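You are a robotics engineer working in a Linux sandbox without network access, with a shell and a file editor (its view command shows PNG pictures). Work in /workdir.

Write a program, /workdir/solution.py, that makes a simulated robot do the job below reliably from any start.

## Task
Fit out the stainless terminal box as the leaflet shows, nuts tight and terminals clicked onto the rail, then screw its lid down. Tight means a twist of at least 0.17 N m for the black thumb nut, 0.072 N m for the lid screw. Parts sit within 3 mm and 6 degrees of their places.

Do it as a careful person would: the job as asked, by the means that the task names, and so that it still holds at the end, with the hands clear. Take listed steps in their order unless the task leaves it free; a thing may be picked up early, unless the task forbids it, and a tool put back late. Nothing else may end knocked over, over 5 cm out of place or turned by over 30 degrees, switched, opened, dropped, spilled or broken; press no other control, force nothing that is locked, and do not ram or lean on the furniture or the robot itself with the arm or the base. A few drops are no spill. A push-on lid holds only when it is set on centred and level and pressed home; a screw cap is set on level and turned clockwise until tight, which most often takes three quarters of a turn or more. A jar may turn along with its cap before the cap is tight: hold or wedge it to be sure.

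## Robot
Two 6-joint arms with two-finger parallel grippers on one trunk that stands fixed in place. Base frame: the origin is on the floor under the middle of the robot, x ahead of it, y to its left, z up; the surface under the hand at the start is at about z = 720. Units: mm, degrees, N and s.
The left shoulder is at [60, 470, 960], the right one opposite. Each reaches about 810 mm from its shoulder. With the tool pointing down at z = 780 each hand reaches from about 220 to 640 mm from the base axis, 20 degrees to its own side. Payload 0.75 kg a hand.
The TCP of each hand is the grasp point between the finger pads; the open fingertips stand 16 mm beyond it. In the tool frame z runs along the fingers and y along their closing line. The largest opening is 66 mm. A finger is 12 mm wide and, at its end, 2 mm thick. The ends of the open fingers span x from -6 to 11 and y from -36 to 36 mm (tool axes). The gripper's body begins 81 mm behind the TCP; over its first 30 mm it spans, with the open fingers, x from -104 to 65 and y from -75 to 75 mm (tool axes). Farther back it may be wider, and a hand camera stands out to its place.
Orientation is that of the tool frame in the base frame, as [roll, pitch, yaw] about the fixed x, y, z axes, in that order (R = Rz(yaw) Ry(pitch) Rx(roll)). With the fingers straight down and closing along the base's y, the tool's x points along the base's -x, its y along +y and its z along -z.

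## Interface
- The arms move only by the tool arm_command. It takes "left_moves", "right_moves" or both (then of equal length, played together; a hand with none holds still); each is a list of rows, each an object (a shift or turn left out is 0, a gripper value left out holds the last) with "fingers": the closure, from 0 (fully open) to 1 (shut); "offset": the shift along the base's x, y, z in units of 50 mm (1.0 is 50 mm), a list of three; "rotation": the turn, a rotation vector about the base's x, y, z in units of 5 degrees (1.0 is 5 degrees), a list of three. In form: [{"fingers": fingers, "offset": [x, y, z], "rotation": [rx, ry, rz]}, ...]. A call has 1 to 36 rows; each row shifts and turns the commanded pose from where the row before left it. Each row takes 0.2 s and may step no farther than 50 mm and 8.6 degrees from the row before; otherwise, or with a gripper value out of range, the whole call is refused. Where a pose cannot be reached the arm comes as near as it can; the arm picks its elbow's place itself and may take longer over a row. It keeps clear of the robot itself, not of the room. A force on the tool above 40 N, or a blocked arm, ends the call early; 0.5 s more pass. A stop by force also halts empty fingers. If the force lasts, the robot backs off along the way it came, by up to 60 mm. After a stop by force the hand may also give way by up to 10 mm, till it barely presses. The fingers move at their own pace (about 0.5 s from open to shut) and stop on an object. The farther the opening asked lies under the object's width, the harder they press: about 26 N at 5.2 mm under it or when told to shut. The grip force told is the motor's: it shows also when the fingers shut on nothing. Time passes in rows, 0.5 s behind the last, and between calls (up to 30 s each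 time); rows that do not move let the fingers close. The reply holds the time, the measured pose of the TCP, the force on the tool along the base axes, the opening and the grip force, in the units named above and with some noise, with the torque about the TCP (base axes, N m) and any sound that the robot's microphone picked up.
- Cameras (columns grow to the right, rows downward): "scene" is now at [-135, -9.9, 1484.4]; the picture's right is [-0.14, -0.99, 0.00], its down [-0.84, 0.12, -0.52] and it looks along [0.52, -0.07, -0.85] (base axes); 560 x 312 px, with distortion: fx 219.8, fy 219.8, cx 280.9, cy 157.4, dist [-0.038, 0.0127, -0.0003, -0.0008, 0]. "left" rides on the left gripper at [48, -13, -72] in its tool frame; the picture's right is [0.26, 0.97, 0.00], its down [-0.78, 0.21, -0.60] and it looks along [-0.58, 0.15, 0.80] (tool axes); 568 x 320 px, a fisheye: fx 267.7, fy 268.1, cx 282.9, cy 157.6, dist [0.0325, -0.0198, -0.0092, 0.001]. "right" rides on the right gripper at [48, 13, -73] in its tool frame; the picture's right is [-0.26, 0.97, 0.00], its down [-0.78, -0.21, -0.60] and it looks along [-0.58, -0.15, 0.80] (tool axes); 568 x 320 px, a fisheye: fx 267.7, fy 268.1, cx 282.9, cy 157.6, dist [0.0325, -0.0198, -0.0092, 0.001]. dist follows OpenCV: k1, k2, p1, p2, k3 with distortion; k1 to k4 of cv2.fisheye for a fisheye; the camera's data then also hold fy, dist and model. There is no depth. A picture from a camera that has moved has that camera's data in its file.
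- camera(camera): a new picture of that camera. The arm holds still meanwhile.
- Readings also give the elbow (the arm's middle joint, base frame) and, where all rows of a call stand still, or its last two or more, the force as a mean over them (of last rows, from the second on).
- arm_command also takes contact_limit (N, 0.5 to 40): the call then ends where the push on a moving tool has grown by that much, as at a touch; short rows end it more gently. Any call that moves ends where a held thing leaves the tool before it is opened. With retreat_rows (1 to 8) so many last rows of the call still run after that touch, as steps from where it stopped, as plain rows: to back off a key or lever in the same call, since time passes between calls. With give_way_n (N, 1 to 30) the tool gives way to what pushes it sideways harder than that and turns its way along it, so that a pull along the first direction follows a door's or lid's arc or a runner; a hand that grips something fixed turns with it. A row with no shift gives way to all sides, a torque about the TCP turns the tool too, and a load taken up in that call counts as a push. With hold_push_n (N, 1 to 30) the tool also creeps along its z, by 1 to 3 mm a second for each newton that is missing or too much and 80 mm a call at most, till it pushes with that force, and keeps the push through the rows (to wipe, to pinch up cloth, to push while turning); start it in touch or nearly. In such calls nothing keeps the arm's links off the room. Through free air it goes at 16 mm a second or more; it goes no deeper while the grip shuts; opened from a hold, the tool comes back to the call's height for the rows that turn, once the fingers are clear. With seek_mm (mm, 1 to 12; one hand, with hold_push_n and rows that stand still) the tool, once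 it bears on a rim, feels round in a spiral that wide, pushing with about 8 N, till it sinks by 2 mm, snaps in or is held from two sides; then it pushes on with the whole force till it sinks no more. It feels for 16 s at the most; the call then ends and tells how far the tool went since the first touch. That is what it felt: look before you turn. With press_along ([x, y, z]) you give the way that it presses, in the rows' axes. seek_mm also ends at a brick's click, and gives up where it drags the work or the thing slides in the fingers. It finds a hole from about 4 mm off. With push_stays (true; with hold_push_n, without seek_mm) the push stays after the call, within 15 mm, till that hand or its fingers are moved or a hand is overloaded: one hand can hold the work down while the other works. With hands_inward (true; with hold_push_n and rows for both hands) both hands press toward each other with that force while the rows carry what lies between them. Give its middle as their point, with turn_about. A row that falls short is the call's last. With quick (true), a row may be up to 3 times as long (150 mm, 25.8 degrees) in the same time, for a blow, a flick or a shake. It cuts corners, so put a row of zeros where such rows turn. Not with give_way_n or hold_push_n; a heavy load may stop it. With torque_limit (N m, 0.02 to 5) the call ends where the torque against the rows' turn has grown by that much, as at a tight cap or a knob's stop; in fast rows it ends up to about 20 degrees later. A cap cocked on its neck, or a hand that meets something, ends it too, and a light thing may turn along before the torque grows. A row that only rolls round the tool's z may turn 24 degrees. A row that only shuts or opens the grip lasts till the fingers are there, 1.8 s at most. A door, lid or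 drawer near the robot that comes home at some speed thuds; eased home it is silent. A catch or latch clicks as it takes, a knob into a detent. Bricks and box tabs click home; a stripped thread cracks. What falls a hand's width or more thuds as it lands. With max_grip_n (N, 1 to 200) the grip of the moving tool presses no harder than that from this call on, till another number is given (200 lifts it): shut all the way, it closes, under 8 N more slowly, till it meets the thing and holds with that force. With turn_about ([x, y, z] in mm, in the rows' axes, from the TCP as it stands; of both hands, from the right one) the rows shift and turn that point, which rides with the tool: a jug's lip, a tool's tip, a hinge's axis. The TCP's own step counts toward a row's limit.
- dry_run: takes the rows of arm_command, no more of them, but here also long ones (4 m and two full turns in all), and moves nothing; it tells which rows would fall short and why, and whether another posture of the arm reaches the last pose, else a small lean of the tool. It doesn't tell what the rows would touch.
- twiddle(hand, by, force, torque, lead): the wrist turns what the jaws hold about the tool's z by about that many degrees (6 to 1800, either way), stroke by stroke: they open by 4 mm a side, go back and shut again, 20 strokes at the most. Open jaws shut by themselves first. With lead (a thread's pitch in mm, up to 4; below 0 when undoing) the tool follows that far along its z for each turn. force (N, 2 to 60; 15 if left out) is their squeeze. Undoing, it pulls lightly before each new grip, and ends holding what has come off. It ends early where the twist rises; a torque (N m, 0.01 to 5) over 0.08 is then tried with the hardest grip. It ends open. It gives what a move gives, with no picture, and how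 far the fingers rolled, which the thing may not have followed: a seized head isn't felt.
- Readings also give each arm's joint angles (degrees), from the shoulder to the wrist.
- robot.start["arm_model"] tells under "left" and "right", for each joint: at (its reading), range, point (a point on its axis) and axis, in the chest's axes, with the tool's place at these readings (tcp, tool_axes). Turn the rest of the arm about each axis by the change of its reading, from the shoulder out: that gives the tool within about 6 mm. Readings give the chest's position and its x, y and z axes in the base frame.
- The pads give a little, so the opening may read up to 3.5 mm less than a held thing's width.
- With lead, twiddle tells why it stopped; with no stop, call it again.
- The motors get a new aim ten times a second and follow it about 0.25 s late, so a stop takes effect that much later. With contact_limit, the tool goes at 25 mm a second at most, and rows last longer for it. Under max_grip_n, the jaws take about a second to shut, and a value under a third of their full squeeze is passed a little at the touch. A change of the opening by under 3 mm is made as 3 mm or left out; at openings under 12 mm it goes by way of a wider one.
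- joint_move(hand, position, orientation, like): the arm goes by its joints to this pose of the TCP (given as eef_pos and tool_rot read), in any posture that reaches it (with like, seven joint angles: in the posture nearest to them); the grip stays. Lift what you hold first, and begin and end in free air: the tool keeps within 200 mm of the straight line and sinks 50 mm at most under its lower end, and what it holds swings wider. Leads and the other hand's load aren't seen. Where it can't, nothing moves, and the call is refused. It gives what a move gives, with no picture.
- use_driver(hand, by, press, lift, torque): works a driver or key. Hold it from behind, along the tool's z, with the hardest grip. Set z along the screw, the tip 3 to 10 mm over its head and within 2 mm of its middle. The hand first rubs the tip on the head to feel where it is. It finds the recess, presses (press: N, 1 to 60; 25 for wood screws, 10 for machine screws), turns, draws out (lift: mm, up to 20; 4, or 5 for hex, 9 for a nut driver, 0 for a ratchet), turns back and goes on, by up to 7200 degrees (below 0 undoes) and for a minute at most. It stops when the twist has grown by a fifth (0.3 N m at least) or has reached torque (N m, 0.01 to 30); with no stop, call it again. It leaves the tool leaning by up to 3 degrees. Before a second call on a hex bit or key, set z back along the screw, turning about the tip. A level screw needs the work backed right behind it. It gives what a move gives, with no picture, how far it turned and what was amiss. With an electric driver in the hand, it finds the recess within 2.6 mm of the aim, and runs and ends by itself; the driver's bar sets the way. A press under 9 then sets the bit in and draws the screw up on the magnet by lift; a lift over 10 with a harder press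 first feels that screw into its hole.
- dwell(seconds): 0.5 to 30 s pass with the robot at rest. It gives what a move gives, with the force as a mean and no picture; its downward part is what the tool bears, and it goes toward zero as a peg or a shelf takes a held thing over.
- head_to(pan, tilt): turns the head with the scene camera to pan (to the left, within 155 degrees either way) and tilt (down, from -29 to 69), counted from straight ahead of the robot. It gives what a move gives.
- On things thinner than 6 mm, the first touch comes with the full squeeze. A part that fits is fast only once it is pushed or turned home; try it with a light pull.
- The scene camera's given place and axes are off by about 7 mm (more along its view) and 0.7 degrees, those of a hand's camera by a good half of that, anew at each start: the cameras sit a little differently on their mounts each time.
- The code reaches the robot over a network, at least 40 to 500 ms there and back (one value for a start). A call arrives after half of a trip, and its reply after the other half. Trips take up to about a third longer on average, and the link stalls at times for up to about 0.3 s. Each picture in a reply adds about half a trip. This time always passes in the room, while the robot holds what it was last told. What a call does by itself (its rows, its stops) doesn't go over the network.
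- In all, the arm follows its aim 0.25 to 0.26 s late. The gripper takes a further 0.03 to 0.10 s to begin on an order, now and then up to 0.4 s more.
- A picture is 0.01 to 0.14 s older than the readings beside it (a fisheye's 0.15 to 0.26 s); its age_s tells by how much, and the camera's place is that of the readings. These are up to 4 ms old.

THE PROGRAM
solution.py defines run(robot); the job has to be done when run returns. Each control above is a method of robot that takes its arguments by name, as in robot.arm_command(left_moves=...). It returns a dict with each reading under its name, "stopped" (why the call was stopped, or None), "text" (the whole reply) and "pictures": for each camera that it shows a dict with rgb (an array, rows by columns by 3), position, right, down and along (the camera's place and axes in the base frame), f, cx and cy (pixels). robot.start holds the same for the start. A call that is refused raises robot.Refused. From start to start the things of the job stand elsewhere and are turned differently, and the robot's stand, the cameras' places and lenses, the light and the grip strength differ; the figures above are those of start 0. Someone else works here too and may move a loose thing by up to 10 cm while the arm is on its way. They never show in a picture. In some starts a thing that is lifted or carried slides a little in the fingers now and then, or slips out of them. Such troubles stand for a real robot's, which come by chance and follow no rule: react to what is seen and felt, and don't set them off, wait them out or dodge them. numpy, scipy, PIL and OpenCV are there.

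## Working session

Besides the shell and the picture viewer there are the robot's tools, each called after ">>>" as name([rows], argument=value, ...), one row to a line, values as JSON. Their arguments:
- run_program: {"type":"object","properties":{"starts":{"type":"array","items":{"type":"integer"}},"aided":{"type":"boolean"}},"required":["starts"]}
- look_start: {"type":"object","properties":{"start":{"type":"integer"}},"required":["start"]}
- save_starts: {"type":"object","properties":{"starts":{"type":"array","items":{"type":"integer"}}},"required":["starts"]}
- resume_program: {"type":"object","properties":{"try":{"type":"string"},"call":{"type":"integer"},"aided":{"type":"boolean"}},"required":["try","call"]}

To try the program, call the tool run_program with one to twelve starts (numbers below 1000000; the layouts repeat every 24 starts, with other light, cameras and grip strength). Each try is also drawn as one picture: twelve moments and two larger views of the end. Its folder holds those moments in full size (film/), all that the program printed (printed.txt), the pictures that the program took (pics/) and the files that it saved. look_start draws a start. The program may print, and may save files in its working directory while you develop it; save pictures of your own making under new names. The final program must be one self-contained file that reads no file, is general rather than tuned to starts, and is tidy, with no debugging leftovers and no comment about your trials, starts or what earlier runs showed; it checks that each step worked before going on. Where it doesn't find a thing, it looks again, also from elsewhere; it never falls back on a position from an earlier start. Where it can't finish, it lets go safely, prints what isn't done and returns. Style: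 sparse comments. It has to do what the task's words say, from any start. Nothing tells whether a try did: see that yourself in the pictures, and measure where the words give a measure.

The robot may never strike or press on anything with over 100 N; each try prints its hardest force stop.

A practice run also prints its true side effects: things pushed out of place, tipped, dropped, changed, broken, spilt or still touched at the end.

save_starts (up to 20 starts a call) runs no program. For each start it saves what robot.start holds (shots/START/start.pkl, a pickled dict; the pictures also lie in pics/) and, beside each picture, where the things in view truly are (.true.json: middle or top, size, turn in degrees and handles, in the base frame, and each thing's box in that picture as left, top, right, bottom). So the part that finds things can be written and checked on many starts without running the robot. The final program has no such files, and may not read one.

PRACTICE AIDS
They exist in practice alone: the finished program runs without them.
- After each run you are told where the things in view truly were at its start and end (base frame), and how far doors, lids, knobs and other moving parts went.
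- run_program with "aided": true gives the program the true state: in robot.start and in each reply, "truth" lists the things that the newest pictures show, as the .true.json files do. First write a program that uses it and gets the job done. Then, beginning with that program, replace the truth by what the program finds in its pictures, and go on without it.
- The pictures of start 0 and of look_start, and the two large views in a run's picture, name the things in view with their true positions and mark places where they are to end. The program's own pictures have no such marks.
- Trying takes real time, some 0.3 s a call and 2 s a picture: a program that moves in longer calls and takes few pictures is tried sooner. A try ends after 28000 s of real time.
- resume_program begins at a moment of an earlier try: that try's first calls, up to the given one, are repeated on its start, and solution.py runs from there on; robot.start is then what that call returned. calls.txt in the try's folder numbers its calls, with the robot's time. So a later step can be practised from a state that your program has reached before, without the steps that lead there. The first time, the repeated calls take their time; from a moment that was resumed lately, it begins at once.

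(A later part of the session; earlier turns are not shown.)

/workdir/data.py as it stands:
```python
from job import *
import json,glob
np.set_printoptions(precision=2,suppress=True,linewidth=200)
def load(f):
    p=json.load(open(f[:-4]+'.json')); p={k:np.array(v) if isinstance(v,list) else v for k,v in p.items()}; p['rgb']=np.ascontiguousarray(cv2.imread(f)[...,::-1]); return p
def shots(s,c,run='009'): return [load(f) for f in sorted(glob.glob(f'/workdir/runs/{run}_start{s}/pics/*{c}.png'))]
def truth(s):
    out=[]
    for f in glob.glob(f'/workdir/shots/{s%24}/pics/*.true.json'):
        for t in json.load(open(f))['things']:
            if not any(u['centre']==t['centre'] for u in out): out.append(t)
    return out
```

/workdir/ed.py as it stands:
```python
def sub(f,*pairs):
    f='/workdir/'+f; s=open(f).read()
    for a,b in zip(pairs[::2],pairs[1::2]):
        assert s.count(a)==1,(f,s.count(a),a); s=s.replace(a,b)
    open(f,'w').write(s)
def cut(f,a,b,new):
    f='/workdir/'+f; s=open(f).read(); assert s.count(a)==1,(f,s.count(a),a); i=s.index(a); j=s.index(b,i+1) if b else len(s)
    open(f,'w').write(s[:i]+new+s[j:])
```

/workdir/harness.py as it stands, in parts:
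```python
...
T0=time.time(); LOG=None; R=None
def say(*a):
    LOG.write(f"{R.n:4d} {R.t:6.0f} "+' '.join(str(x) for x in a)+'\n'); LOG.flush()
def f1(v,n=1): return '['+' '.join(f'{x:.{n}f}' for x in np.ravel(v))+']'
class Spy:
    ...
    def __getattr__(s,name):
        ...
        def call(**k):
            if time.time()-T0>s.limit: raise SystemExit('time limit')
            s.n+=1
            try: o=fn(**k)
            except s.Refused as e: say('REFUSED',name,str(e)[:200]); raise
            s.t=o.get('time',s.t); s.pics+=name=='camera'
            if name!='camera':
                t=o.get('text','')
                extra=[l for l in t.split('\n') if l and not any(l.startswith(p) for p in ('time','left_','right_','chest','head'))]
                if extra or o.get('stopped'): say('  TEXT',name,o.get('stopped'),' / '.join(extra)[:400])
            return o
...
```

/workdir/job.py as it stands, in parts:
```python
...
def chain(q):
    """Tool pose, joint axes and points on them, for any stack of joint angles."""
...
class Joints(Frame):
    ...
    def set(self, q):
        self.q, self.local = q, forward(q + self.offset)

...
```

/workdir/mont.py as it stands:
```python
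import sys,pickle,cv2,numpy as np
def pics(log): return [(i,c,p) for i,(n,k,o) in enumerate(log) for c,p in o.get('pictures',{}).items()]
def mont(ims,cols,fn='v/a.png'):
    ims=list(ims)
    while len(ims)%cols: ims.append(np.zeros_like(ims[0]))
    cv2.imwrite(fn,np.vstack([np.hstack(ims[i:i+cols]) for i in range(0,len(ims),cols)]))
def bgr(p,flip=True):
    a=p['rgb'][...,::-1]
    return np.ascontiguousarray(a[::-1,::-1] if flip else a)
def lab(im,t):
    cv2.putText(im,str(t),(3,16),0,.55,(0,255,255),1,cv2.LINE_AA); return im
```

```bash
cd /workdir; cut -c1-260 runs/011_start7/log.txt | grep -v '  go ' | head -70; echo; sed -n '/surveyed/,$p' runs/011_start11/log.txt | cut -c1-230
```

```text
   1      5   TEXT arm_command None right joints allow a turn about the tool's z of: [170.0, -170.0]
   3     10   TEXT arm_command None left joints allow a turn about the tool's z of: [170.0, -170.0]
   7     23   TEXT arm_command None left joints allow a turn about the tool's z of: [40.0, -300.0]
   8     23   look l 1.3s fing 0.98/9/169 box 0.77/19/585 
   9     28   TEXT arm_command None left joints allow a turn about the tool's z of: [100.0, -240.0]
  10     28   look l 0.2s fing 0.96/0/169 box 0.81/12/650 
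  11     32   TEXT arm_command None left joints allow a turn about the tool's z of: [160.0, -190.0]
  12     32   look l 0.2s fing 0.96/1/167 box! 0.56/7/819 
  13     36   TEXT arm_command None left joints allow a turn about the tool's z of: [220.0, -120.0]
  14     36   look l 0.2s fing 0.83/1/169 box 0.62/15/767 
  15     41   TEXT arm_command None left joints allow a turn about the tool's z of: [170.0, -170.0]
  16     47   TEXT arm_command None right joints allow a turn about the tool's z of: [40.0, -300.0]
  17     47   look r 1.2s fing 0.82/3/170 box 0.76/2/511 
  18     52   TEXT arm_command None right joints allow a turn about the tool's z of: [120.0, -220.0]
  19     52   look r 0.6s fing 0.96/0/170 box 0.63/12/721 
  20     57   TEXT arm_command None right joints allow a turn about the tool's z of: [170.0, -170.0]
  21     57   look r 0.2s fing 0.99/0/170 box 0.66/7/681 
  21     57 begun ['[-0.2 -0.2 0.3 2.0 -0.7 -1.1]', '[0.5 -0.0 0.4 -1.7 0.3 2.7]']
  22     61   TEXT arm_command None right joints allow a turn about the tool's z of: [150.0, -200.0]
  23     61   look r 4.5s fing 0.97/0/170 box 0.87/8/488 drive 0.81/9/135 screw 1.00/1/89 green 0.93/0/128 grey  0.78/0/131 grey  0.91/0/109 lid s 0.63/0/42 lid s 0.82/0/39 +green terminal[368 -326 726] +grey terminal[353 -249 726] +grey terminal[426 -440 726]
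  24     69   TEXT arm_command None right joints allow a turn about the tool's z of: [120.0, -230.0]
  25     69   look r 0.2s fing 0.98/0/170 grey  0.89/4/92 
  26     74   TEXT arm_command None right joints allow a turn about the tool's z of: [30.0, -320.0]
  27     74   look r 3.4s fing 0.98/0/170 box 0.74/3/510 lid 0.97/2/29 rail 0.63/5/361 mount 0.84/3/206 white 0.89/0/86 thumb 0.94/0/84 +white terminal[600 101 726] +thumb nut[354 162 734] 
  28     82   TEXT arm_command None right joints allow a turn about the tool's z of: [150.0, -190.0]
  29     82   look r 4.5s fing 0.98/0/170 drive 0.62/2/115 box 0.86/3/140 screw 0.98/1/79 grey  0.91/0/99 green 0.95/0/120 lid s 0.71/1/40 red t 0.96/0/106 cable 0.85/0/181 cable 0.84/1/146 lid s 0.80/0/31 lid s 0.63/0/33 +red terminal[222 -140 726] +cable ent
  30     91   TEXT arm_command None right joints allow a turn about the tool's z of: [170.0, -170.0]
  31     97   TEXT arm_command None left joints allow a turn about the tool's z of: [110.0, -240.0]
  32     97   look l 0.5s fing 0.98/1/168 box 0.71/2/211 lid 0.82/2/295 mount 0.85/1/64 white 0.88/10/123 
  33    102   TEXT arm_command None left joints allow a turn about the tool's z of: [60.0, -280.0]
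  34    102   look l 2.9s fing 0.82/0/168 rail 0.92/4/302 mount 0.96/1/28 red t 0.86/3/110 grey  0.86/0/132 thumb 0.95/0/64 lid s 0.78/0/53 +grey terminal[252 -54 726] +thumb nut[331 -113 734] +lid screw[342 11 723] 
  35    112   TEXT arm_command None left joints allow a turn about the tool's z of: [170.0, -170.0]
  36    116   TEXT arm_command None right joints allow a turn about the tool's z of: [90.0, -250.0]
  37    116   look r 1.1s fing 0.99/0/170 drive 0.66/4/126 box 1.00/1/22 screw 1.00/1/56 grey  0.88/3/116 green 0.91/3/70 grey  0.91/0/81 cable 0.83/2/75 cable 0.61/0/16 lid s 0.52/1/46 
  38    124   TEXT arm_command None right joints allow a turn about the tool's z of: [10.0, -330.0]
  39    124   look r 1.7s fing 0.98/0/170 box 0.74/6/710 screw 1.00/1/53 lid 0.96/4/206 rail 0.73/0/100 cable 0.92/0/166 white 0.87/2/126 grey  0.91/0/22 thumb 0.85/3/44 thumb 0.97/0/41 lid s! 0.18/1/32 lid s 0.63/2/47 lid s 0 +blue terminal[595 -33 726] -lid 
  40    131   TEXT arm_command None right joints allow a turn about the tool's z of: [170.0, -170.0]
  41    135   TEXT arm_command None left joints allow a turn about the tool's z of: [130.0, -210.0]
  42    135   look l 0.5s fing 0.97/1/168 lid 0.83/7/357 mount 0.98/1/79 box 0.83/7/394 rail 0.88/2/238 white 0.96/0/49 
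  43    141   TEXT arm_command None left joints allow a turn about the tool's z of: [170.0, -170.0]
  44    144   TEXT arm_command None right joints allow a turn about the tool's z of: [190.0, -150.0]
  45    144   look r 0.9s fing 0.95/0/170 grey  0.82/1/127 grey  0.92/1/33 cable 0.95/0/49 blue  0.92/0/124 +blue terminal[292 -354 726] 
  46    148   TEXT arm_command None right joints allow a turn about the tool's z of: [200.0, -150.0]
  47    148   look r 0.9s fing 1.00/0/170 box 0.89/6/218 screw 1.00/1/85 lid s 0.65/2/38 green 0.91/0/123 +green terminal[711 -308 726] 
  48    154   TEXT arm_command None right joints allow a turn about the tool's z of: [260.0, -80.0]
  49    154   look r 0.9s fing 0.92/0/170 box 0.75/2/507 rail 0.93/1/295 cable 0.83/1/132 cable 0.90/2/124 red t 0.94/0/62 grey  0.95/0/112 blue  0.95/0/70 thumb 0.97/2/78 white 0.96/0/51 lid s 0.90/1/39 lid s 0.77/1/46 
  49    154 missing ['lid screw', 'lid screw'] []
  49    154 STATE 49 surveyed
  49    154  PICK mounting plate [302 347 730] left cost 1.1 lean 5 w 12 final True square True
  50    162   TEXT arm_command None right joints allow a turn about the tool's z of: [170.0, -170.0]
  51    166   TEXT arm_command None left joints allow a turn about the tool's z of: [280.0, -60.0]
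  52    166   look l 0.3s fing 0.99/1/168 mount 0.92/6/308 lid 0.94/1/100 
  53    168   TEXT arm_command None left joints allow a turn about the tool's z of: [280.0, -60.0]
  53    168    jaws 23.0 -> 23.2 0.1N
  54    169   TEXT arm_command None left joints allow a turn about the tool's z of: [280.0, -70.0]
  54    169    line [-1.2 0.3 -0.4 0.1 0.6 -0.0]
  55    170   TEXT arm_command None left joints allow a turn about the tool's z of: [280.0, -70.0]
  55    170    settle True [1.3 -0.6 0.2 0.0 0.3 -0.2]
  56    171   TEXT arm_command None left joints allow a turn about the tool's z of: [280.0, -70.0]
  56    171    line [6.2 -2.0 1.6 -0.2 -0.7 -0.2]
  57    172   TEXT arm_command None left joints allow a turn about the tool's z of: [280.0, -70.0]
  58    173   TEXT arm_command None left joints allow a turn about the tool's z of: [280.0, -70.0]
  59    174   TEXT arm_command None left joints allow a turn about the tool's z of: [280.0, -70.0]
  59    174    settle True [-0.6 0.1 -0.5 0.2 0.5 -0.2]
  60    175   TEXT arm_command None left joints allow a turn about the tool's z of: [280.0, -70.0]
  60    175    jaws 0.0 -> 12.5 33.2N
  61    176   TEXT arm_command None left joints allow a turn about the tool's z of: [280.0, -70.0]
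  61    176    line [1.7 -0.6 1.7 -0.1 -0.4 -0.0]
  62    177   TEXT arm_command stopped in row 1 (left hand): the held thing left the tool; the commanded pose is now the measured one left joints allow a turn about the tool's z of: [280.0, -60.0] / stopped in row 1 (left hand): the held thing left the tool; t
  62    177 TROUBLE in go : stopped in row 1 (left hand): the held thing left the tool; the commanded pose is now the measured one

  37    129 STATE 37 surveyed
  37    129  PICK cable entry [333 -156 737] right cost 0.0 lean 0 w 27 final True square True
  38    140   TEXT arm_command None right joints allow a turn about the tool's z of: [190.0, -150.0]
  39    141   TEXT arm_command None right joints allow a turn about the tool's z of: [190.0, -150.0]
  39    141   go r [50 28 103 1 47 -18] [-0.2 1.6 3.1 0.1 0.1 0.2]
  40    141   look r 1.0s fing 0.99/1/170 cable 0.82/2/182 box 0.79/5/490 screw 0.93/3/74 red t 0.93/0/63 grey  0.77/1/177 white 0.92/2/100 blue  0.87/1/162 blue  0.85/3/74 lid s 0.58/1/50 lid s 0.73/1/22 +lid screw[638 -204 723] 
  41    144   TEXT arm_command None right joints allow a turn about the tool's z of: [190.0, -150.0]
  41    144    jaws 38.0 -> 38.1 0.1N
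  42    146   TEXT arm_command None right joints allow a turn about the tool's z of: [190.0, -150.0]
  42    146    line [-0.7 -0.5 -0.4 -0.2 0.3 0.0]
  42    146    settle True [-0.7 -0.5 -0.4 -0.2 0.3 0.0]
  43    148   TEXT arm_command None right joints allow a turn about the tool's z of: [190.0, -150.0]
  43    148    line [0.1 1.1 -0.8 0.1 -0.1 -0.1]
  43    148    settle True [0.1 1.1 -0.8 0.1 -0.1 -0.1]
  44    149   TEXT arm_command None right joints allow a turn about the tool's z of: [190.0, -150.0]
  44    149    jaws 0.0 -> 25.7 32.8N
  45    150   TEXT arm_command None right joints allow a turn about the tool's z of: [190.0, -150.0]
  45    150    line [-0.4 -0.3 -0.1 -0.1 0.1 -0.2]
  46    154   TEXT arm_command None right joints allow a turn about the tool's z of: [210.0, -130.0]
  46    154   go r [53 45 64 1 70 -37] [0.3 -1.8 1.1 0.1 -0.1 -0.6]
  47    154   look r 0.5s box 0.69/1/478 cable 0.62/1/257 rail 0.89/0/28 mount 0.98/2/63 blue  0.74/2/152 grey  0.91/2/146 inhand [0.5 -0.1 -1.1 0.1 0.0 0.1]
  47    154 STATE 47 entry offered
  48    157   TEXT arm_command None right joints allow a turn about the tool's z of: [210.0, -130.0]
  48    157    line [1.4 -0.2 -2.4 -0.2 -0.0 -0.4]
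  49    158   TEXT arm_command None right joints allow a turn about the tool's z of: [210.0, -130.0]
  50    159   TEXT arm_command None right joints allow a turn about the tool's z of: [210.0, -130.0]
  51    160   TEXT arm_command None right joints allow a turn about the tool's z of: [210.0, -130.0]
  52    161   TEXT arm_command None right joints allow a turn about the tool's z of: [210.0, -130.0]
  52    161    settle True [0.4 0.0 0.2 -0.1 0.2 -0.1]
  53    161   look r 0.6s box 0.74/2/431 cable 0.65/1/246 lid 0.86/1/73 mount 0.94/1/78 blue  0.70/1/161 grey  0.91/0/150 inhand [0.6 -0.2 -1.2 0.3 0.0 0.1]
  54    164   TEXT arm_command None right joints allow a turn about the tool's z of: [210.0, -130.0]
  54    164    line [-2.3 -0.6 -2.2 0.1 0.4 0.3]
  55    165   TEXT arm_command None right joints allow a turn about the tool's z of: [210.0, -130.0]
  56    166   TEXT arm_command None right joints allow a turn about the tool's z of: [210.0, -130.0]
  57    168   TEXT arm_command None right joints allow a turn about the tool's z of: [210.0, -130.0]
  58    169   TEXT arm_command None right joints allow a turn about the tool's z of: [210.0, -130.0]
  59    170   TEXT arm_command None right joints allow a turn about the tool's z of: [210.0, -130.0]
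  59    170    settle False [-0.5 -1.0 0.7 0.1 -0.1 0.2]
  60    171   TEXT arm_command None right joints allow a turn about the tool's z of: [210.0, -130.0]
  60    171    line [0.1 -0.6 0.7 0.0 -0.1 -0.1]
  61    172   TEXT arm_command None right joints allow a turn about the tool's z of: [210.0, -130.0]
  61    172    line [0.5 -0.2 0.8 0.1 -0.2 -0.1]
  61    172   lower to 31.0: True h 30.3 [0.5 -0.1 30.3 0.1 -0.2 -0.1]
  62    173   TEXT arm_command None right joints allow a turn about the tool's z of: [210.0, -130.0]
  62    173    line [0.8 0.3 1.9 0.1 -0.2 -0.1]
  63    174   TEXT arm_command None right joints allow a turn about the tool's z of: [210.0, -130.0]
  63    174    line [0.6 -0.5 0.8 0.0 -0.1 -0.1]
  64    175   TEXT arm_command None right joints allow a turn about the tool's z of: [210.0, -130.0]
  64    175    line [0.1 -0.5 0.7 -0.0 0.0 0.1]
  65    176   TEXT arm_command None right joints allow a turn about the tool's z of: [210.0, -130.0]
  65    176    line [0.2 -0.6 -2.1 -0.2 0.1 0.1]
  66    177   TEXT arm_command None right joints allow a turn about the tool's z of: [210.0, -130.0]
  66    177    line [0.4 -0.1 -0.7 -0.2 0.1 0.1]
  67    178   TEXT arm_command None right joints allow a turn about the tool's z of: [210.0, -130.0]
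  67    178    line [0.8 0.2 -0.0 -0.1 0.1 0.1]
  68    180   TEXT arm_command None right joints allow a turn about the tool's z of: [210.0, -130.0]
  68    180    line [0.6 0.1 0.8 -0.1 0.0 0.1]
  69    181   TEXT arm_command None right joints allow a turn about the tool's z of: [210.0, -130.0]
  69    181    line [0.2 -0.2 0.6 -0.1 0.0 0.1]
  69    181   lower to 0.0: True h 0.4 [0.2 -0.2 0.4 -0.1 0.0 0.1]
  70    181   look r 0.4s box 0.70/1/316 cable 0.74/1/235 blue  0.70/1/158 grey  0.90/0/189 inhand [0.6 -0.1 -1.3 0.3 0.1 0.2]
  70    181 STATE 70 entry in
```

```bash
cd /workdir && sed -n '/missing/,$p' runs/011_start4/log.txt | cut -c1-200 | head -90; sed -n '/missing/,$p' runs/011_start0/log.txt | cut -c1-200
```

```text
  39    137 missing ['lid screw'] []
  39    137 STATE 39 surveyed
  39    137  PICK lid [552 427 738] left cost 0.0 lean 0 w 15 final True square True
  40    144   TEXT arm_command None right joints allow a turn about the tool's z of: [170.0, -170.0]
  41    148   TEXT arm_command None left joints allow a turn about the tool's z of: [160.0, -180.0]
  41    148   go l [-5 39 80 1 61 9] [0.9 -0.1 0.2 0.1 -0.3 -0.1]
  42    148   look l 0.5s fing 0.98/0/170 lid 0.93/5/250 
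  43    150   TEXT arm_command None left joints allow a turn about the tool's z of: [160.0, -180.0]
  43    150    jaws 26.0 -> 26.0 0.1N
  44    152   TEXT arm_command None left joints allow a turn about the tool's z of: [160.0, -180.0]
  44    152    line [-1.2 -1.3 -0.6 -0.1 0.4 -0.1]
  45    153   TEXT arm_command None left joints allow a turn about the tool's z of: [160.0, -180.0]
  45    153    settle True [-0.9 0.9 -0.8 0.5 0.3 -0.3]
  46    155   TEXT arm_command None left joints allow a turn about the tool's z of: [160.0, -180.0]
  46    155    line [0.1 -0.9 0.5 -0.1 -0.1 0.1]
  46    155    settle True [0.1 -0.9 0.5 -0.1 -0.1 0.1]
  47    156   TEXT arm_command None left joints allow a turn about the tool's z of: [160.0, -180.0]
  47    156    jaws 0.0 -> 15.8 32.8N
  48    157   TEXT arm_command None left joints allow a turn about the tool's z of: [160.0, -180.0]
  48    157    line [-0.2 -0.3 -1.3 -0.0 0.3 0.0]
  49    165   TEXT arm_command None left joints allow a turn about the tool's z of: [300.0, -40.0]
  50    168   TEXT arm_command None left joints allow a turn about the tool's z of: [310.0, -40.0]
  50    168   go l [-46 56 39 1 85 -134] [1.2 0.1 4.3 -0.0 -0.1 -0.1]
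  51    168   look l 0.5s lid 0.86/3/123 rail 0.87/1/265 inhand [-0.1 -0.0 0.2 -0.3 -0.3 0.0]
  51    168 STATE 51 lid offered
  52    170   TEXT arm_command None left joints allow a turn about the tool's z of: [310.0, -40.0]
  52    170    line [0.5 1.6 -2.9 0.2 0.0 0.1]
  53    172   TEXT arm_command None left joints allow a turn about the tool's z of: [300.0, -40.0]
  54    173   TEXT arm_command None left joints allow a turn about the tool's z of: [310.0, -40.0]
  55    174   TEXT arm_command None left joints allow a turn about the tool's z of: [310.0, -40.0]
  56    175   TEXT arm_command None left joints allow a turn about the tool's z of: [310.0, -40.0]
  57    176   TEXT arm_command None left joints allow a turn about the tool's z of: [300.0, -40.0]
  57    176    settle False [-0.8 1.5 -0.3 -0.1 0.2 0.1]
  58    176   look l 0.5s lid 0.89/3/135 rail 0.83/4/364 inhand [0.0 -0.0 0.2 -0.4 -0.0 -0.0]
  59    178   TEXT arm_command None left joints allow a turn about the tool's z of: [310.0, -40.0]
  59    178    line [1.4 1.1 3.2 -0.2 -0.1 0.1]
  60    179   TEXT arm_command None left joints allow a turn about the tool's z of: [300.0, -40.0]
  61    180   TEXT arm_command None left joints allow a turn about the tool's z of: [310.0, -40.0]
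  62    181   TEXT arm_command None left joints allow a turn about the tool's z of: [300.0, -40.0]
  62    181    settle True [0.2 0.3 0.7 -0.4 0.2 0.0]
  63    182   TEXT arm_command None left joints allow a turn about the tool's z of: [310.0, -40.0]
  63    182    line [1.0 0.1 2.5 -0.4 -0.1 0.0]
  64    183   TEXT arm_command None left joints allow a turn about the tool's z of: [310.0, -40.0]
  64    183    line [-0.5 0.1 0.7 -0.1 -0.1 -0.0]
  64    183   lower to 6.0: True h 5.9 [-0.4 0.1 5.9 -0.1 -0.1 -0.0]
  65    184   TEXT arm_command None left joints allow a turn about the tool's z of: [300.0, -40.0]
  65    184    line [-0.4 -0.2 2.3 0.1 -0.1 0.0]
  66    185   TEXT arm_command None left joints allow a turn about the tool's z of: [300.0, -40.0]
  66    185    line [0.3 -0.8 4.2 -0.3 -0.4 0.0]
  66    185   lower to 0.0: False h 2.7 [0.5 -1.0 2.7 -0.3 -0.4 0.0]
  67    187   TEXT arm_command None left joints allow a turn about the tool's z of: [300.0, -40.0]
  67    187    jaws 30.0 -> 29.8 0.1N
  68    189   TEXT arm_command None left joints allow a turn about the tool's z of: [310.0, -40.0]
  68    189    line [-0.1 0.4 -3.0 0.3 0.3 0.0]
  69    189   look l 0.4s fing 0.91/1/169 lid 0.96/4/163 rail 0.84/1/472 mount 0.57/1/33 thumb 0.99/1/22 
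  69    189 STATE 69 lid on
  69    189  PICK lid screw [466 -143 723] right cost 27.6 lean 15 w 8 final False square False
  70    209   TEXT arm_command None left joints allow a turn about the tool's z of: [170.0, -170.0]
  71    216   TEXT arm_command None right joints allow a turn about the tool's z of: [110.0, -230.0]
  71    216   go r [31 51 63 15 72 62] [2.0 0.1 1.8 0.1 -0.4 -0.0]
  72    216   look r 1.2s fing 0.93/0/167 lid s 0.78/3/47 lid 0.66/1/23 box 0.78/1/78 screw 0.99/4/126 blue  0.91/2/163 cable 0.74/3/139 cable 0.81/2/239 grey  0.91/3/118 lid s! 0.27/1/28 lid s 0.67/3
  73    219   TEXT arm_command None right joints allow a turn about the tool's z of: [110.0, -230.0]
  73    219    jaws 19.3 -> 18.9 0.1N
  74    220   TEXT arm_command None right joints allow a turn about the tool's z of: [110.0, -240.0]
  74    220    line [1.8 -1.4 -0.3 0.2 -0.4 -0.2]
  75    222   TEXT arm_command None right joints allow a turn about the tool's z of: [110.0, -230.0]
  76    223   TEXT arm_command None right joints allow a turn about the tool's z of: [110.0, -230.0]
  76    223    settle True [0.3 0.1 -0.1 0.6 0.1 -0.3]
  77    224   TEXT arm_command None right joints allow a turn about the tool's z of: [110.0, -240.0]
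  77    224    line [0.7 -0.1 0.7 0.0 0.1 -0.4]
  78    225   TEXT arm_command None right joints allow a turn about the tool's z of: [110.0, -240.0]
  79    226   TEXT arm_command None right joints allow a turn about the tool's z of: [110.0, -240.0]
  80    228   TEXT arm_command None right joints allow a turn about the tool's z of: [110.0, -240.0]
  80    228    settle False [0.4 0.1 0.9 -1.2 -0.5 -0.0]
  81    229   TEXT arm_command None right joints allow a turn about the tool's z of: [110.0, -240.0]
  81    229    jaws 0.0 -> 7.8 32.8N
  82    230   TEXT arm_command None right joints allow a turn about the tool's z of: [110.0, -240.0]
  82    230    line [-0.8 -1.9 -6.0 -0.6 0.3 -0.0]
  82    230  SET [256 -43 724] lean 15
  83    235   TEXT arm_command None right joints allow a turn about the tool's z of: [90.0, -260.0]
  83    235   go r [59 39 91 18 50 84] [-1.5 1.5 -0.6 0.1 0.0 0.1]
  84    235   look r 0.4s lid s 0.70/2/42 rail 0.67/3/136 box 0.99/0/37 white 1.00/1/39 red t 1.00/0/34 inhand [0.2 -0.1 0.7 -2.2 1.1 3.8]
  85    238   TEXT arm_command None right joints allow a turn about the tool's z of: [90.0, -250.0]
  85    238    line [-2.3 -0.9 -1.2 -0.3 0.0 0.4]
  85    238    settle True [-2.3 -0.9 -1.2 -0.3 0.0 0.4]
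  86    239   TEXT arm_command None right joints allow a turn about the tool's z of: [90.0, -250.0]
  86    239    line [-1.4 0.3 1.8 -0.2 -0.0 0.5]
  87    241   TEXT arm_command None right joints allow a turn about the tool's z of: [90.0, -250.0]
  87    241    jaws 19.3 -> 19.5 0.0N
  88    243   TEXT arm_command None right joints allow a turn about the tool's z of: [90.0, -250.0]
  35    109 missing [] ['grey terminal[299.0, -256.0, 726.0] off 94']
  35    109 STATE 35 surveyed
  35    109  PICK blue terminal [381 -257 726] right cost 13.8 lean 40 w 48 final False square True
  36    121   TEXT arm_command None right joints allow a turn about the tool's z of: [230.0, -120.0]
  37    125   TEXT arm_command None right joints allow a turn about the tool's z of: [210.0, -130.0]
  37    125   go r [54 25 129 -85 37 -38] [0.6 0.2 -1.2 -0.0 -0.3 -0.4]
  38    125   look r 0.6s fing 1.00/0/167 blue  0.90/5/123 box 0.93/1/261 green 0.90/0/84 grey  0.81/2/50 green 0.92/1/90 thumb 0.80/3/47 lid s! 0.30/2/59 
  39    126   TEXT arm_command None right joints allow a turn about the tool's z of: [210.0, -130.0]
  39    126    jaws 59.0 -> 59.1 0.1N
  40    128   TEXT arm_command None right joints allow a turn about the tool's z of: [200.0, -140.0]
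  40    128    line [-0.2 0.8 -1.0 0.1 0.0 -0.3]
  40    128    settle True [-0.2 0.8 -1.0 0.1 0.0 -0.3]
  41    130   TEXT arm_command None right joints allow a turn about the tool's z of: [200.0, -150.0]
  41    130    line [-0.9 0.6 -0.1 0.2 -0.1 -0.5]
  41    130    settle True [-0.9 0.6 -0.1 0.2 -0.1 -0.5]
  42    131   TEXT arm_command None right joints allow a turn about the tool's z of: [200.0, -150.0]
  42    131    jaws 0.0 -> 46.8 25.9N
  43    132   TEXT arm_command None right joints allow a turn about the tool's z of: [200.0, -150.0]
  43    132    line [0.5 1.4 0.4 0.2 -0.1 0.3]
  43    132  SET [280 -229 720] lean -50
  44    139   TEXT arm_command None right joints allow a turn about the tool's z of: [320.0, -20.0]
  44    139   go r [26 39 109 37 73 -149] [-0.7 0.2 -1.5 -0.2 -0.6 0.6]
  45    139   look r 0.4s blue  0.78/3/125 box 0.97/1/54 rail 0.79/3/363 grey  0.94/2/167 thumb 0.75/3/115 inhand [0.7 -0.1 0.7 0.1 2.6 -0.3]
  46    140   TEXT arm_command None right joints allow a turn about the tool's z of: [320.0, -20.0]
  46    140    line [-0.6 -0.1 1.7 -0.0 -0.1 -0.2]
  46    140    settle True [-0.6 -0.1 1.7 -0.0 -0.1 -0.2]
  47    141   TEXT arm_command None right joints allow a turn about the tool's z of: [320.0, -20.0]
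  47    141    line [-1.7 3.2 1.4 0.2 0.3 -0.2]
  48    142   TEXT arm_command None right joints allow a turn about the tool's z of: [320.0, -20.0]
  48    142    jaws 59.0 -> 58.8 0.1N
  49    144   TEXT arm_command None right joints allow a turn about the tool's z of: [320.0, -20.0]
  49    144    line [0.4 0.1 -0.9 -0.1 -0.4 0.1]
  49    144  PICK blue terminal [278 -226 737] right cost 0.3 lean -0 w 48 final True square True
  50    152   TEXT arm_command None right joints allow a turn about the tool's z of: [90.0, -250.0]
  50    152   go r [49 17 125 -4 39 82] [2.4 -0.1 -1.4 -0.0 -0.0 -0.2]
  51    152   look r 1.4s fing 1.00/2/169 blue  0.90/1/145 box 0.97/1/39 drive 0.58/2/81 screw 0.95/1/103 grey  0.70/0/79 blue  0.92/0/125 thumb 0.82/2/103 green 0.93/0/138 green 0.88/0/71 red t 0.92/
  52    155   TEXT arm_command None right joints allow a turn about the tool's z of: [90.0, -250.0]
  52    155    jaws 59.0 -> 58.8 0.0N
  53    156   TEXT arm_command None right joints allow a turn about the tool's z of: [90.0, -250.0]
  53    156    line [-0.2 -1.0 -1.2 -0.3 0.2 0.2]
  53    156    settle True [-0.2 -1.0 -1.2 -0.3 0.2 0.2]
  54    157   TEXT arm_command None right joints allow a turn about the tool's z of: [90.0, -250.0]
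  54    157    line [0.7 0.6 0.3 0.4 -0.1 -0.2]
  54    157    settle True [0.7 0.6 0.3 0.4 -0.1 -0.2]
  55    159   TEXT arm_command None right joints allow a turn about the tool's z of: [90.0, -250.0]
  55    159    jaws 0.0 -> 46.8 26.4N
  56    160   TEXT arm_command None right joints allow a turn about the tool's z of: [90.0, -250.0]
  56    160    line [0.1 0.2 0.5 0.2 -0.1 -0.1]
```

```bash
cd /workdir && python - <<'EOF'
from ed import *
sub('harness.py',"('time','left_','right_','chest','head'))]","('time','left_','right_','chest','head','left joints','right joints'))]",
"""def say(*a):
    LOG.write(f"{R.n:4d} {R.t:6.0f} "+' '.join(str(x) for x in a)+'\\n'); LOG.flush()""","""def say(*a):
    LOG.write(f"{R.n} {R.t:.0f} "+' '.join(str(x) for x in a)+'\\n'); LOG.flush()""")
EOF
cat > ov.py <<'EOF'
import sys,cv2,glob
from mont import *
run=sys.argv[1]; z=float(sys.argv[2]); ims=[]
for n in sys.argv[3:]:
    r,n=(n.split(':') if ':' in n else (run,n))
    im=cv2.imread(f'runs/{r}/ov/{int(n):04d}.jpg'); ims.append(lab(cv2.resize(im,None,fx=z,fy=z,interpolation=cv2.INTER_AREA),n))
mont(ims,min(len(ims),int(1750/(1136*z))))
EOF
python ov.py 011_start7 0.5 12 19 52 011_start4:51 011_start4:69 011_start4:72 011_start4:84 011_start11:53 011_start0:45; grep -E 'PICK|SET|jaws 0|TROUB' runs/011_start4/log.txt | tail -18; ls runs/011_start7/film | head -20
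```

```text
  81    229    jaws 0.0 -> 7.8 32.8N
  82    230  SET [256 -43 724] lean 15
  88    243  PICK lid screw [250 -39 723] right cost 27.5 lean 15 w 8 final False square False
  94    256    jaws 0.0 -> 6.8 33.0N
  95    257  SET [256 -43 724] lean 15
 101    267  PICK lid screw [251 -39 723] right cost 27.5 lean 15 w 8 final False square False
 109    282    jaws 0.0 -> 7.8 33.0N
 110    284  SET [256 -43 724] lean 15
 116    294  PICK lid screw [250 -39 723] right cost 27.5 lean 15 w 8 final False square False
 125    311    jaws 0.0 -> 2.5 32.6N
 126    312  SET [256 -43 724] lean 15
 133    324  PICK lid screw [250 -39 723] right cost 27.5 lean 15 w 8 final False square False
 141    340    jaws 0.0 -> 2.5 33.0N
 142    342  SET [255 -44 724] lean 15
 149    353  PICK lid screw [250 -40 723] right cost 27.5 lean 15 w 8 final False square False
 158    370    jaws 0.0 -> 2.5 33.2N
 159    372  SET [255 -44 724] lean 15
 166    383 TROUBLE in fetch : no good grasp on the lid screw
00_0s.png
01_11s.png
02_23s.png
03_36s.png
04_47s.png
05_61s.png
06_82s.png
07_97s.png
08_124s.png
09_141s.png
10_162s.png
11_177s.png
```

View /workdir/v/a.png

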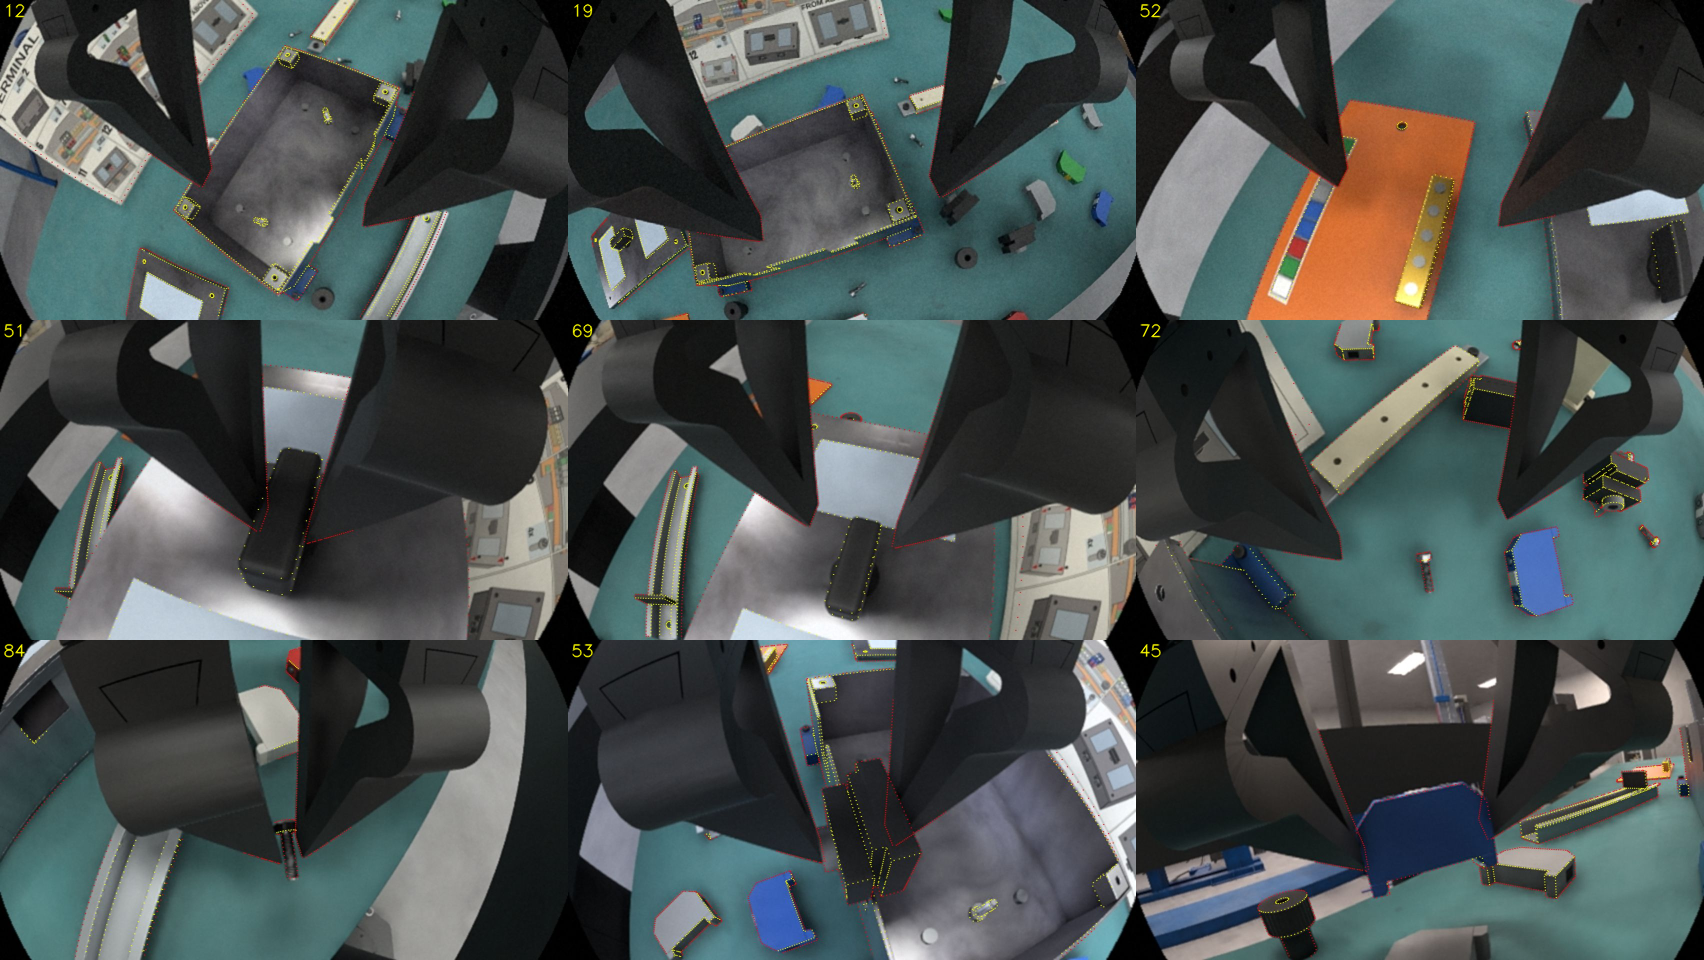

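View /workdir/runs/011_start7/film.png

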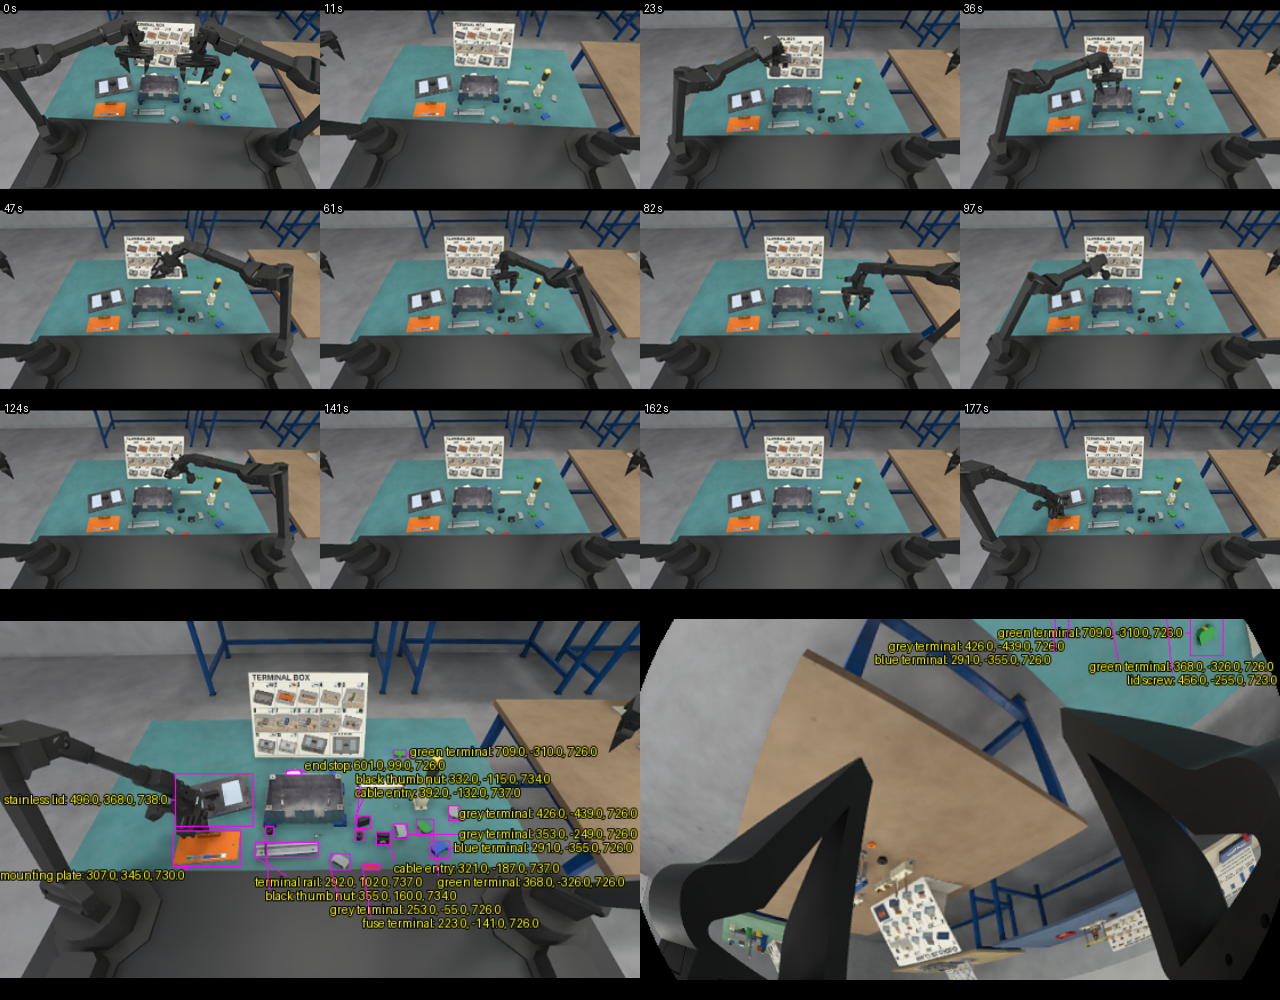

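```bash
cd /workdir && cat > k1.py <<'EOF'
from dev import *
import sys,glob
R=[]
for d in glob.glob('runs/011_start*/rec.pkl'): R+=[(d,)+r for r in pickle.load(open(d,'rb'))]
for r in R:
    if ('start7' in r[0] and r[1]>54) or ('start4' in r[0] and 45<r[1]<69): print(r[1],r[8],r[9],r[10],(r[4]-r[5]-r[6]).round(2))
X=[];Y=[]
for d,n,side,q0,aim,q,sag,lag,F,M,w,op,load,k in R:
    if load>.02 or n<5: continue
    T,ax,pt=chain(q); tau=np.cross(ax,T[:3,3]-pt)@np.array(F)/1000+ax@np.array(M)
    X.append(aim-q-(sag-lag[:,0])); Y.append(tau)
X=np.array(X);Y=np.array(Y)
for j in range(6):
    p=np.polyfit(X[:,j],Y[:,j],1); print(j,p,np.corrcoef(X[:,j],Y[:,j])[0,1].round(2),X[:,j].std().round(2),Y[:,j].std().round(3))
for d in sorted(set(r[0] for r in R)):
    r=[r for r in R if r[0]==d][-1]; print(r[2],r[7].T.round(2).tolist())
EOF
python k1.py
```

```text
55 [-1.4, 0.8, -1.2] [-0.01, 0.04, 0.11] 23.2 [ 0.01 -0.05  0.35 -0.18 -0.47  0.38]
56 [-0.6, 0.9, 3.3] [0.05, 0.03, 0.01] 23.2 [-0.16  0.52  0.49 -0.33 -0.11  0.47]
57 [3.1, -0.9, -3.8] [-0.01, -0.07, -0.04] 23.2 [ 0.05 -0.6   0.55  0.23  0.14 -0.55]
58 [-2.1, -0.5, 2.1] [0.02, -0.03, 0.03] 23.2 [-0.04  0.55 -0.11 -0.07 -0.27  0.  ]
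59 [0.2, 0.6, -0.6] [0.03, 0.05, 0.05] 23.2 [ 0.03 -0.02  0.01 -0.18 -0.28  0.34]
60 [-1.0, 0.4, -0.5] [0.07, -0.1, 0.02] 12.5 [ 0.04 -0.02  0.05  0.01 -0.01  0.23]
61 [3.0, -0.2, -3.3] [-0.03, 0.0, -0.06] 14.8 [ 0.01 -0.29  0.33  0.08  0.18 -0.39]
62 [1.3, -0.5, 0.1] [0.0, 0.07, 0.04] 0.0 [-23.6   37.62 -91.35  10.57  48.33 -28.09]
46 [-2.9, -0.2, 2.4] [0.02, 0.06, 0.05] 26.0 [ 0.06  0.78 -0.03  0.   -0.12  0.1 ]
47 [-5.4, -0.1, 1.5] [-0.13, -0.3, -0.02] 15.8 [ 0.02  0.72 -0.02 -0.05 -0.13  0.08]
48 [0.3, 0.1, -7.6] [0.01, -0.03, 0.03] 15.8 [ 0.01 -1.02 -0.17  0.08 -0.22 -0.03]
50 [-0.3, -0.2, -2.1] [0.07, 0.04, -0.03] 15.8 [-0.07  0.72  1.32 -0.07 -0.83 -0.18]
52 [3.4, -3.5, -2.0] [-0.08, 0.02, -0.12] 15.8 [-0.11  0.7   0.01 -0.22  0.26 -0.24]
53 [2.7, -5.0, -7.3] [-0.06, -0.02, 0.03] 15.8 [ 0.03 -0.97 -0.21 -0.18  0.12  0.22]
54 [8.9, -8.5, -6.7] [0.08, -0.01, -0.02] 15.8 [-0.02 -1.08  0.04  0.19  0.07 -0.4 ]
55 [10.8, -11.1, -5.9] [0.01, 0.05, -0.06] 15.8 [ 0.03 -0.7  -0.11  0.23  0.12 -0.32]
56 [0.0, -1.5, -5.2] [-0.07, -0.05, -0.06] 15.8 [-0.03  0.03 -0.25  0.   -0.03 -0.17]
57 [-4.6, 3.9, -5.1] [0.04, -0.02, 0.0] 15.8 [-0.01  0.01  0.   -0.18 -0.51  0.42]
59 [-8.5, 10.5, -3.7] [-0.09, 0.01, 0.02] 15.8 [-0.4   1.2  -0.67  0.23  0.11 -0.15]
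60 [-3.5, 3.7, -3.4] [0.01, -0.07, 0.05] 15.8 [ 0.03  1.03 -0.11 -0.02  0.36  0.16]
61 [5.8, -4.5, -5.2] [0.05, 0.09, -0.07] 15.8 [-0.02  0.03 -0.08  0.02  0.31 -0.16]
62 [4.8, -4.1, -5.2] [0.01, -0.09, 0.01] 15.8 [ 0.01 -0.01 -0.03 -0.16  0.14  0.33]
63 [1.6, -0.2, -2.4] [0.05, 0.07, -0.06] 15.8 [-0.34  1.2  -0.13  0.31  0.06 -0.4 ]
64 [1.4, -0.6, -1.2] [-0.02, 0.01, -0.05] 15.8 [-0.15  1.25 -0.03  0.05  0.27 -0.24]
65 [-8.5, 8.6, -2.7] [-0.07, 0.09, 0.03] 15.8 [ 0.27  1.11 -0.56 -0.22 -0.31  0.4 ]
66 [6.3, -7.2, 6.8] [0.21, 0.3, -0.03] 15.8 [ 0.25  1.45  0.25 -0.17  0.12  0.38]
67 [1.8, -1.4, 0.3] [0.03, 0.02, 0.02] 29.8 [ 0.23  0.59 -0.2  -0.18 -0.12  0.37]
68 [-0.4, -0.8, -2.2] [-0.05, -0.01, 0.02] 29.8 [-0.02 -1.46  0.   -0.   -0.34  0.02]
0 [-0.34 -0.01] -0.21 0.27 0.434
1 [-0.52 -0.05] -0.41 0.68 0.869
2 [-2.08 -0.07] -0.71 0.45 1.311
3 [-0.16 -0.  ] -0.21 0.22 0.17
4 [-0.7   0.13] -0.19 0.27 0.988
5 [-0.08 -0.  ] -0.62 0.4 0.053
right [[0.05, -0.13, 0.11, -0.1, -0.02, 0.27], [0.18, 0.69, 0.43, 0.06, 0.06, 0.4]]
right [[-0.06, -0.02, -0.26, -0.07, 0.16, 0.12], [0.28, 0.88, 0.37, 0.09, 0.12, 0.24]]
right [[0.04, 0.51, -0.42, -0.08, -0.03, -0.11], [0.34, 0.58, 0.42, 0.26, 0.07, 0.3]]
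left [[-0.0, -0.2, -0.1, 0.1, 0.07, 0.01], [0.18, 0.59, 0.26, 0.07, 0.09, 0.39]]
```

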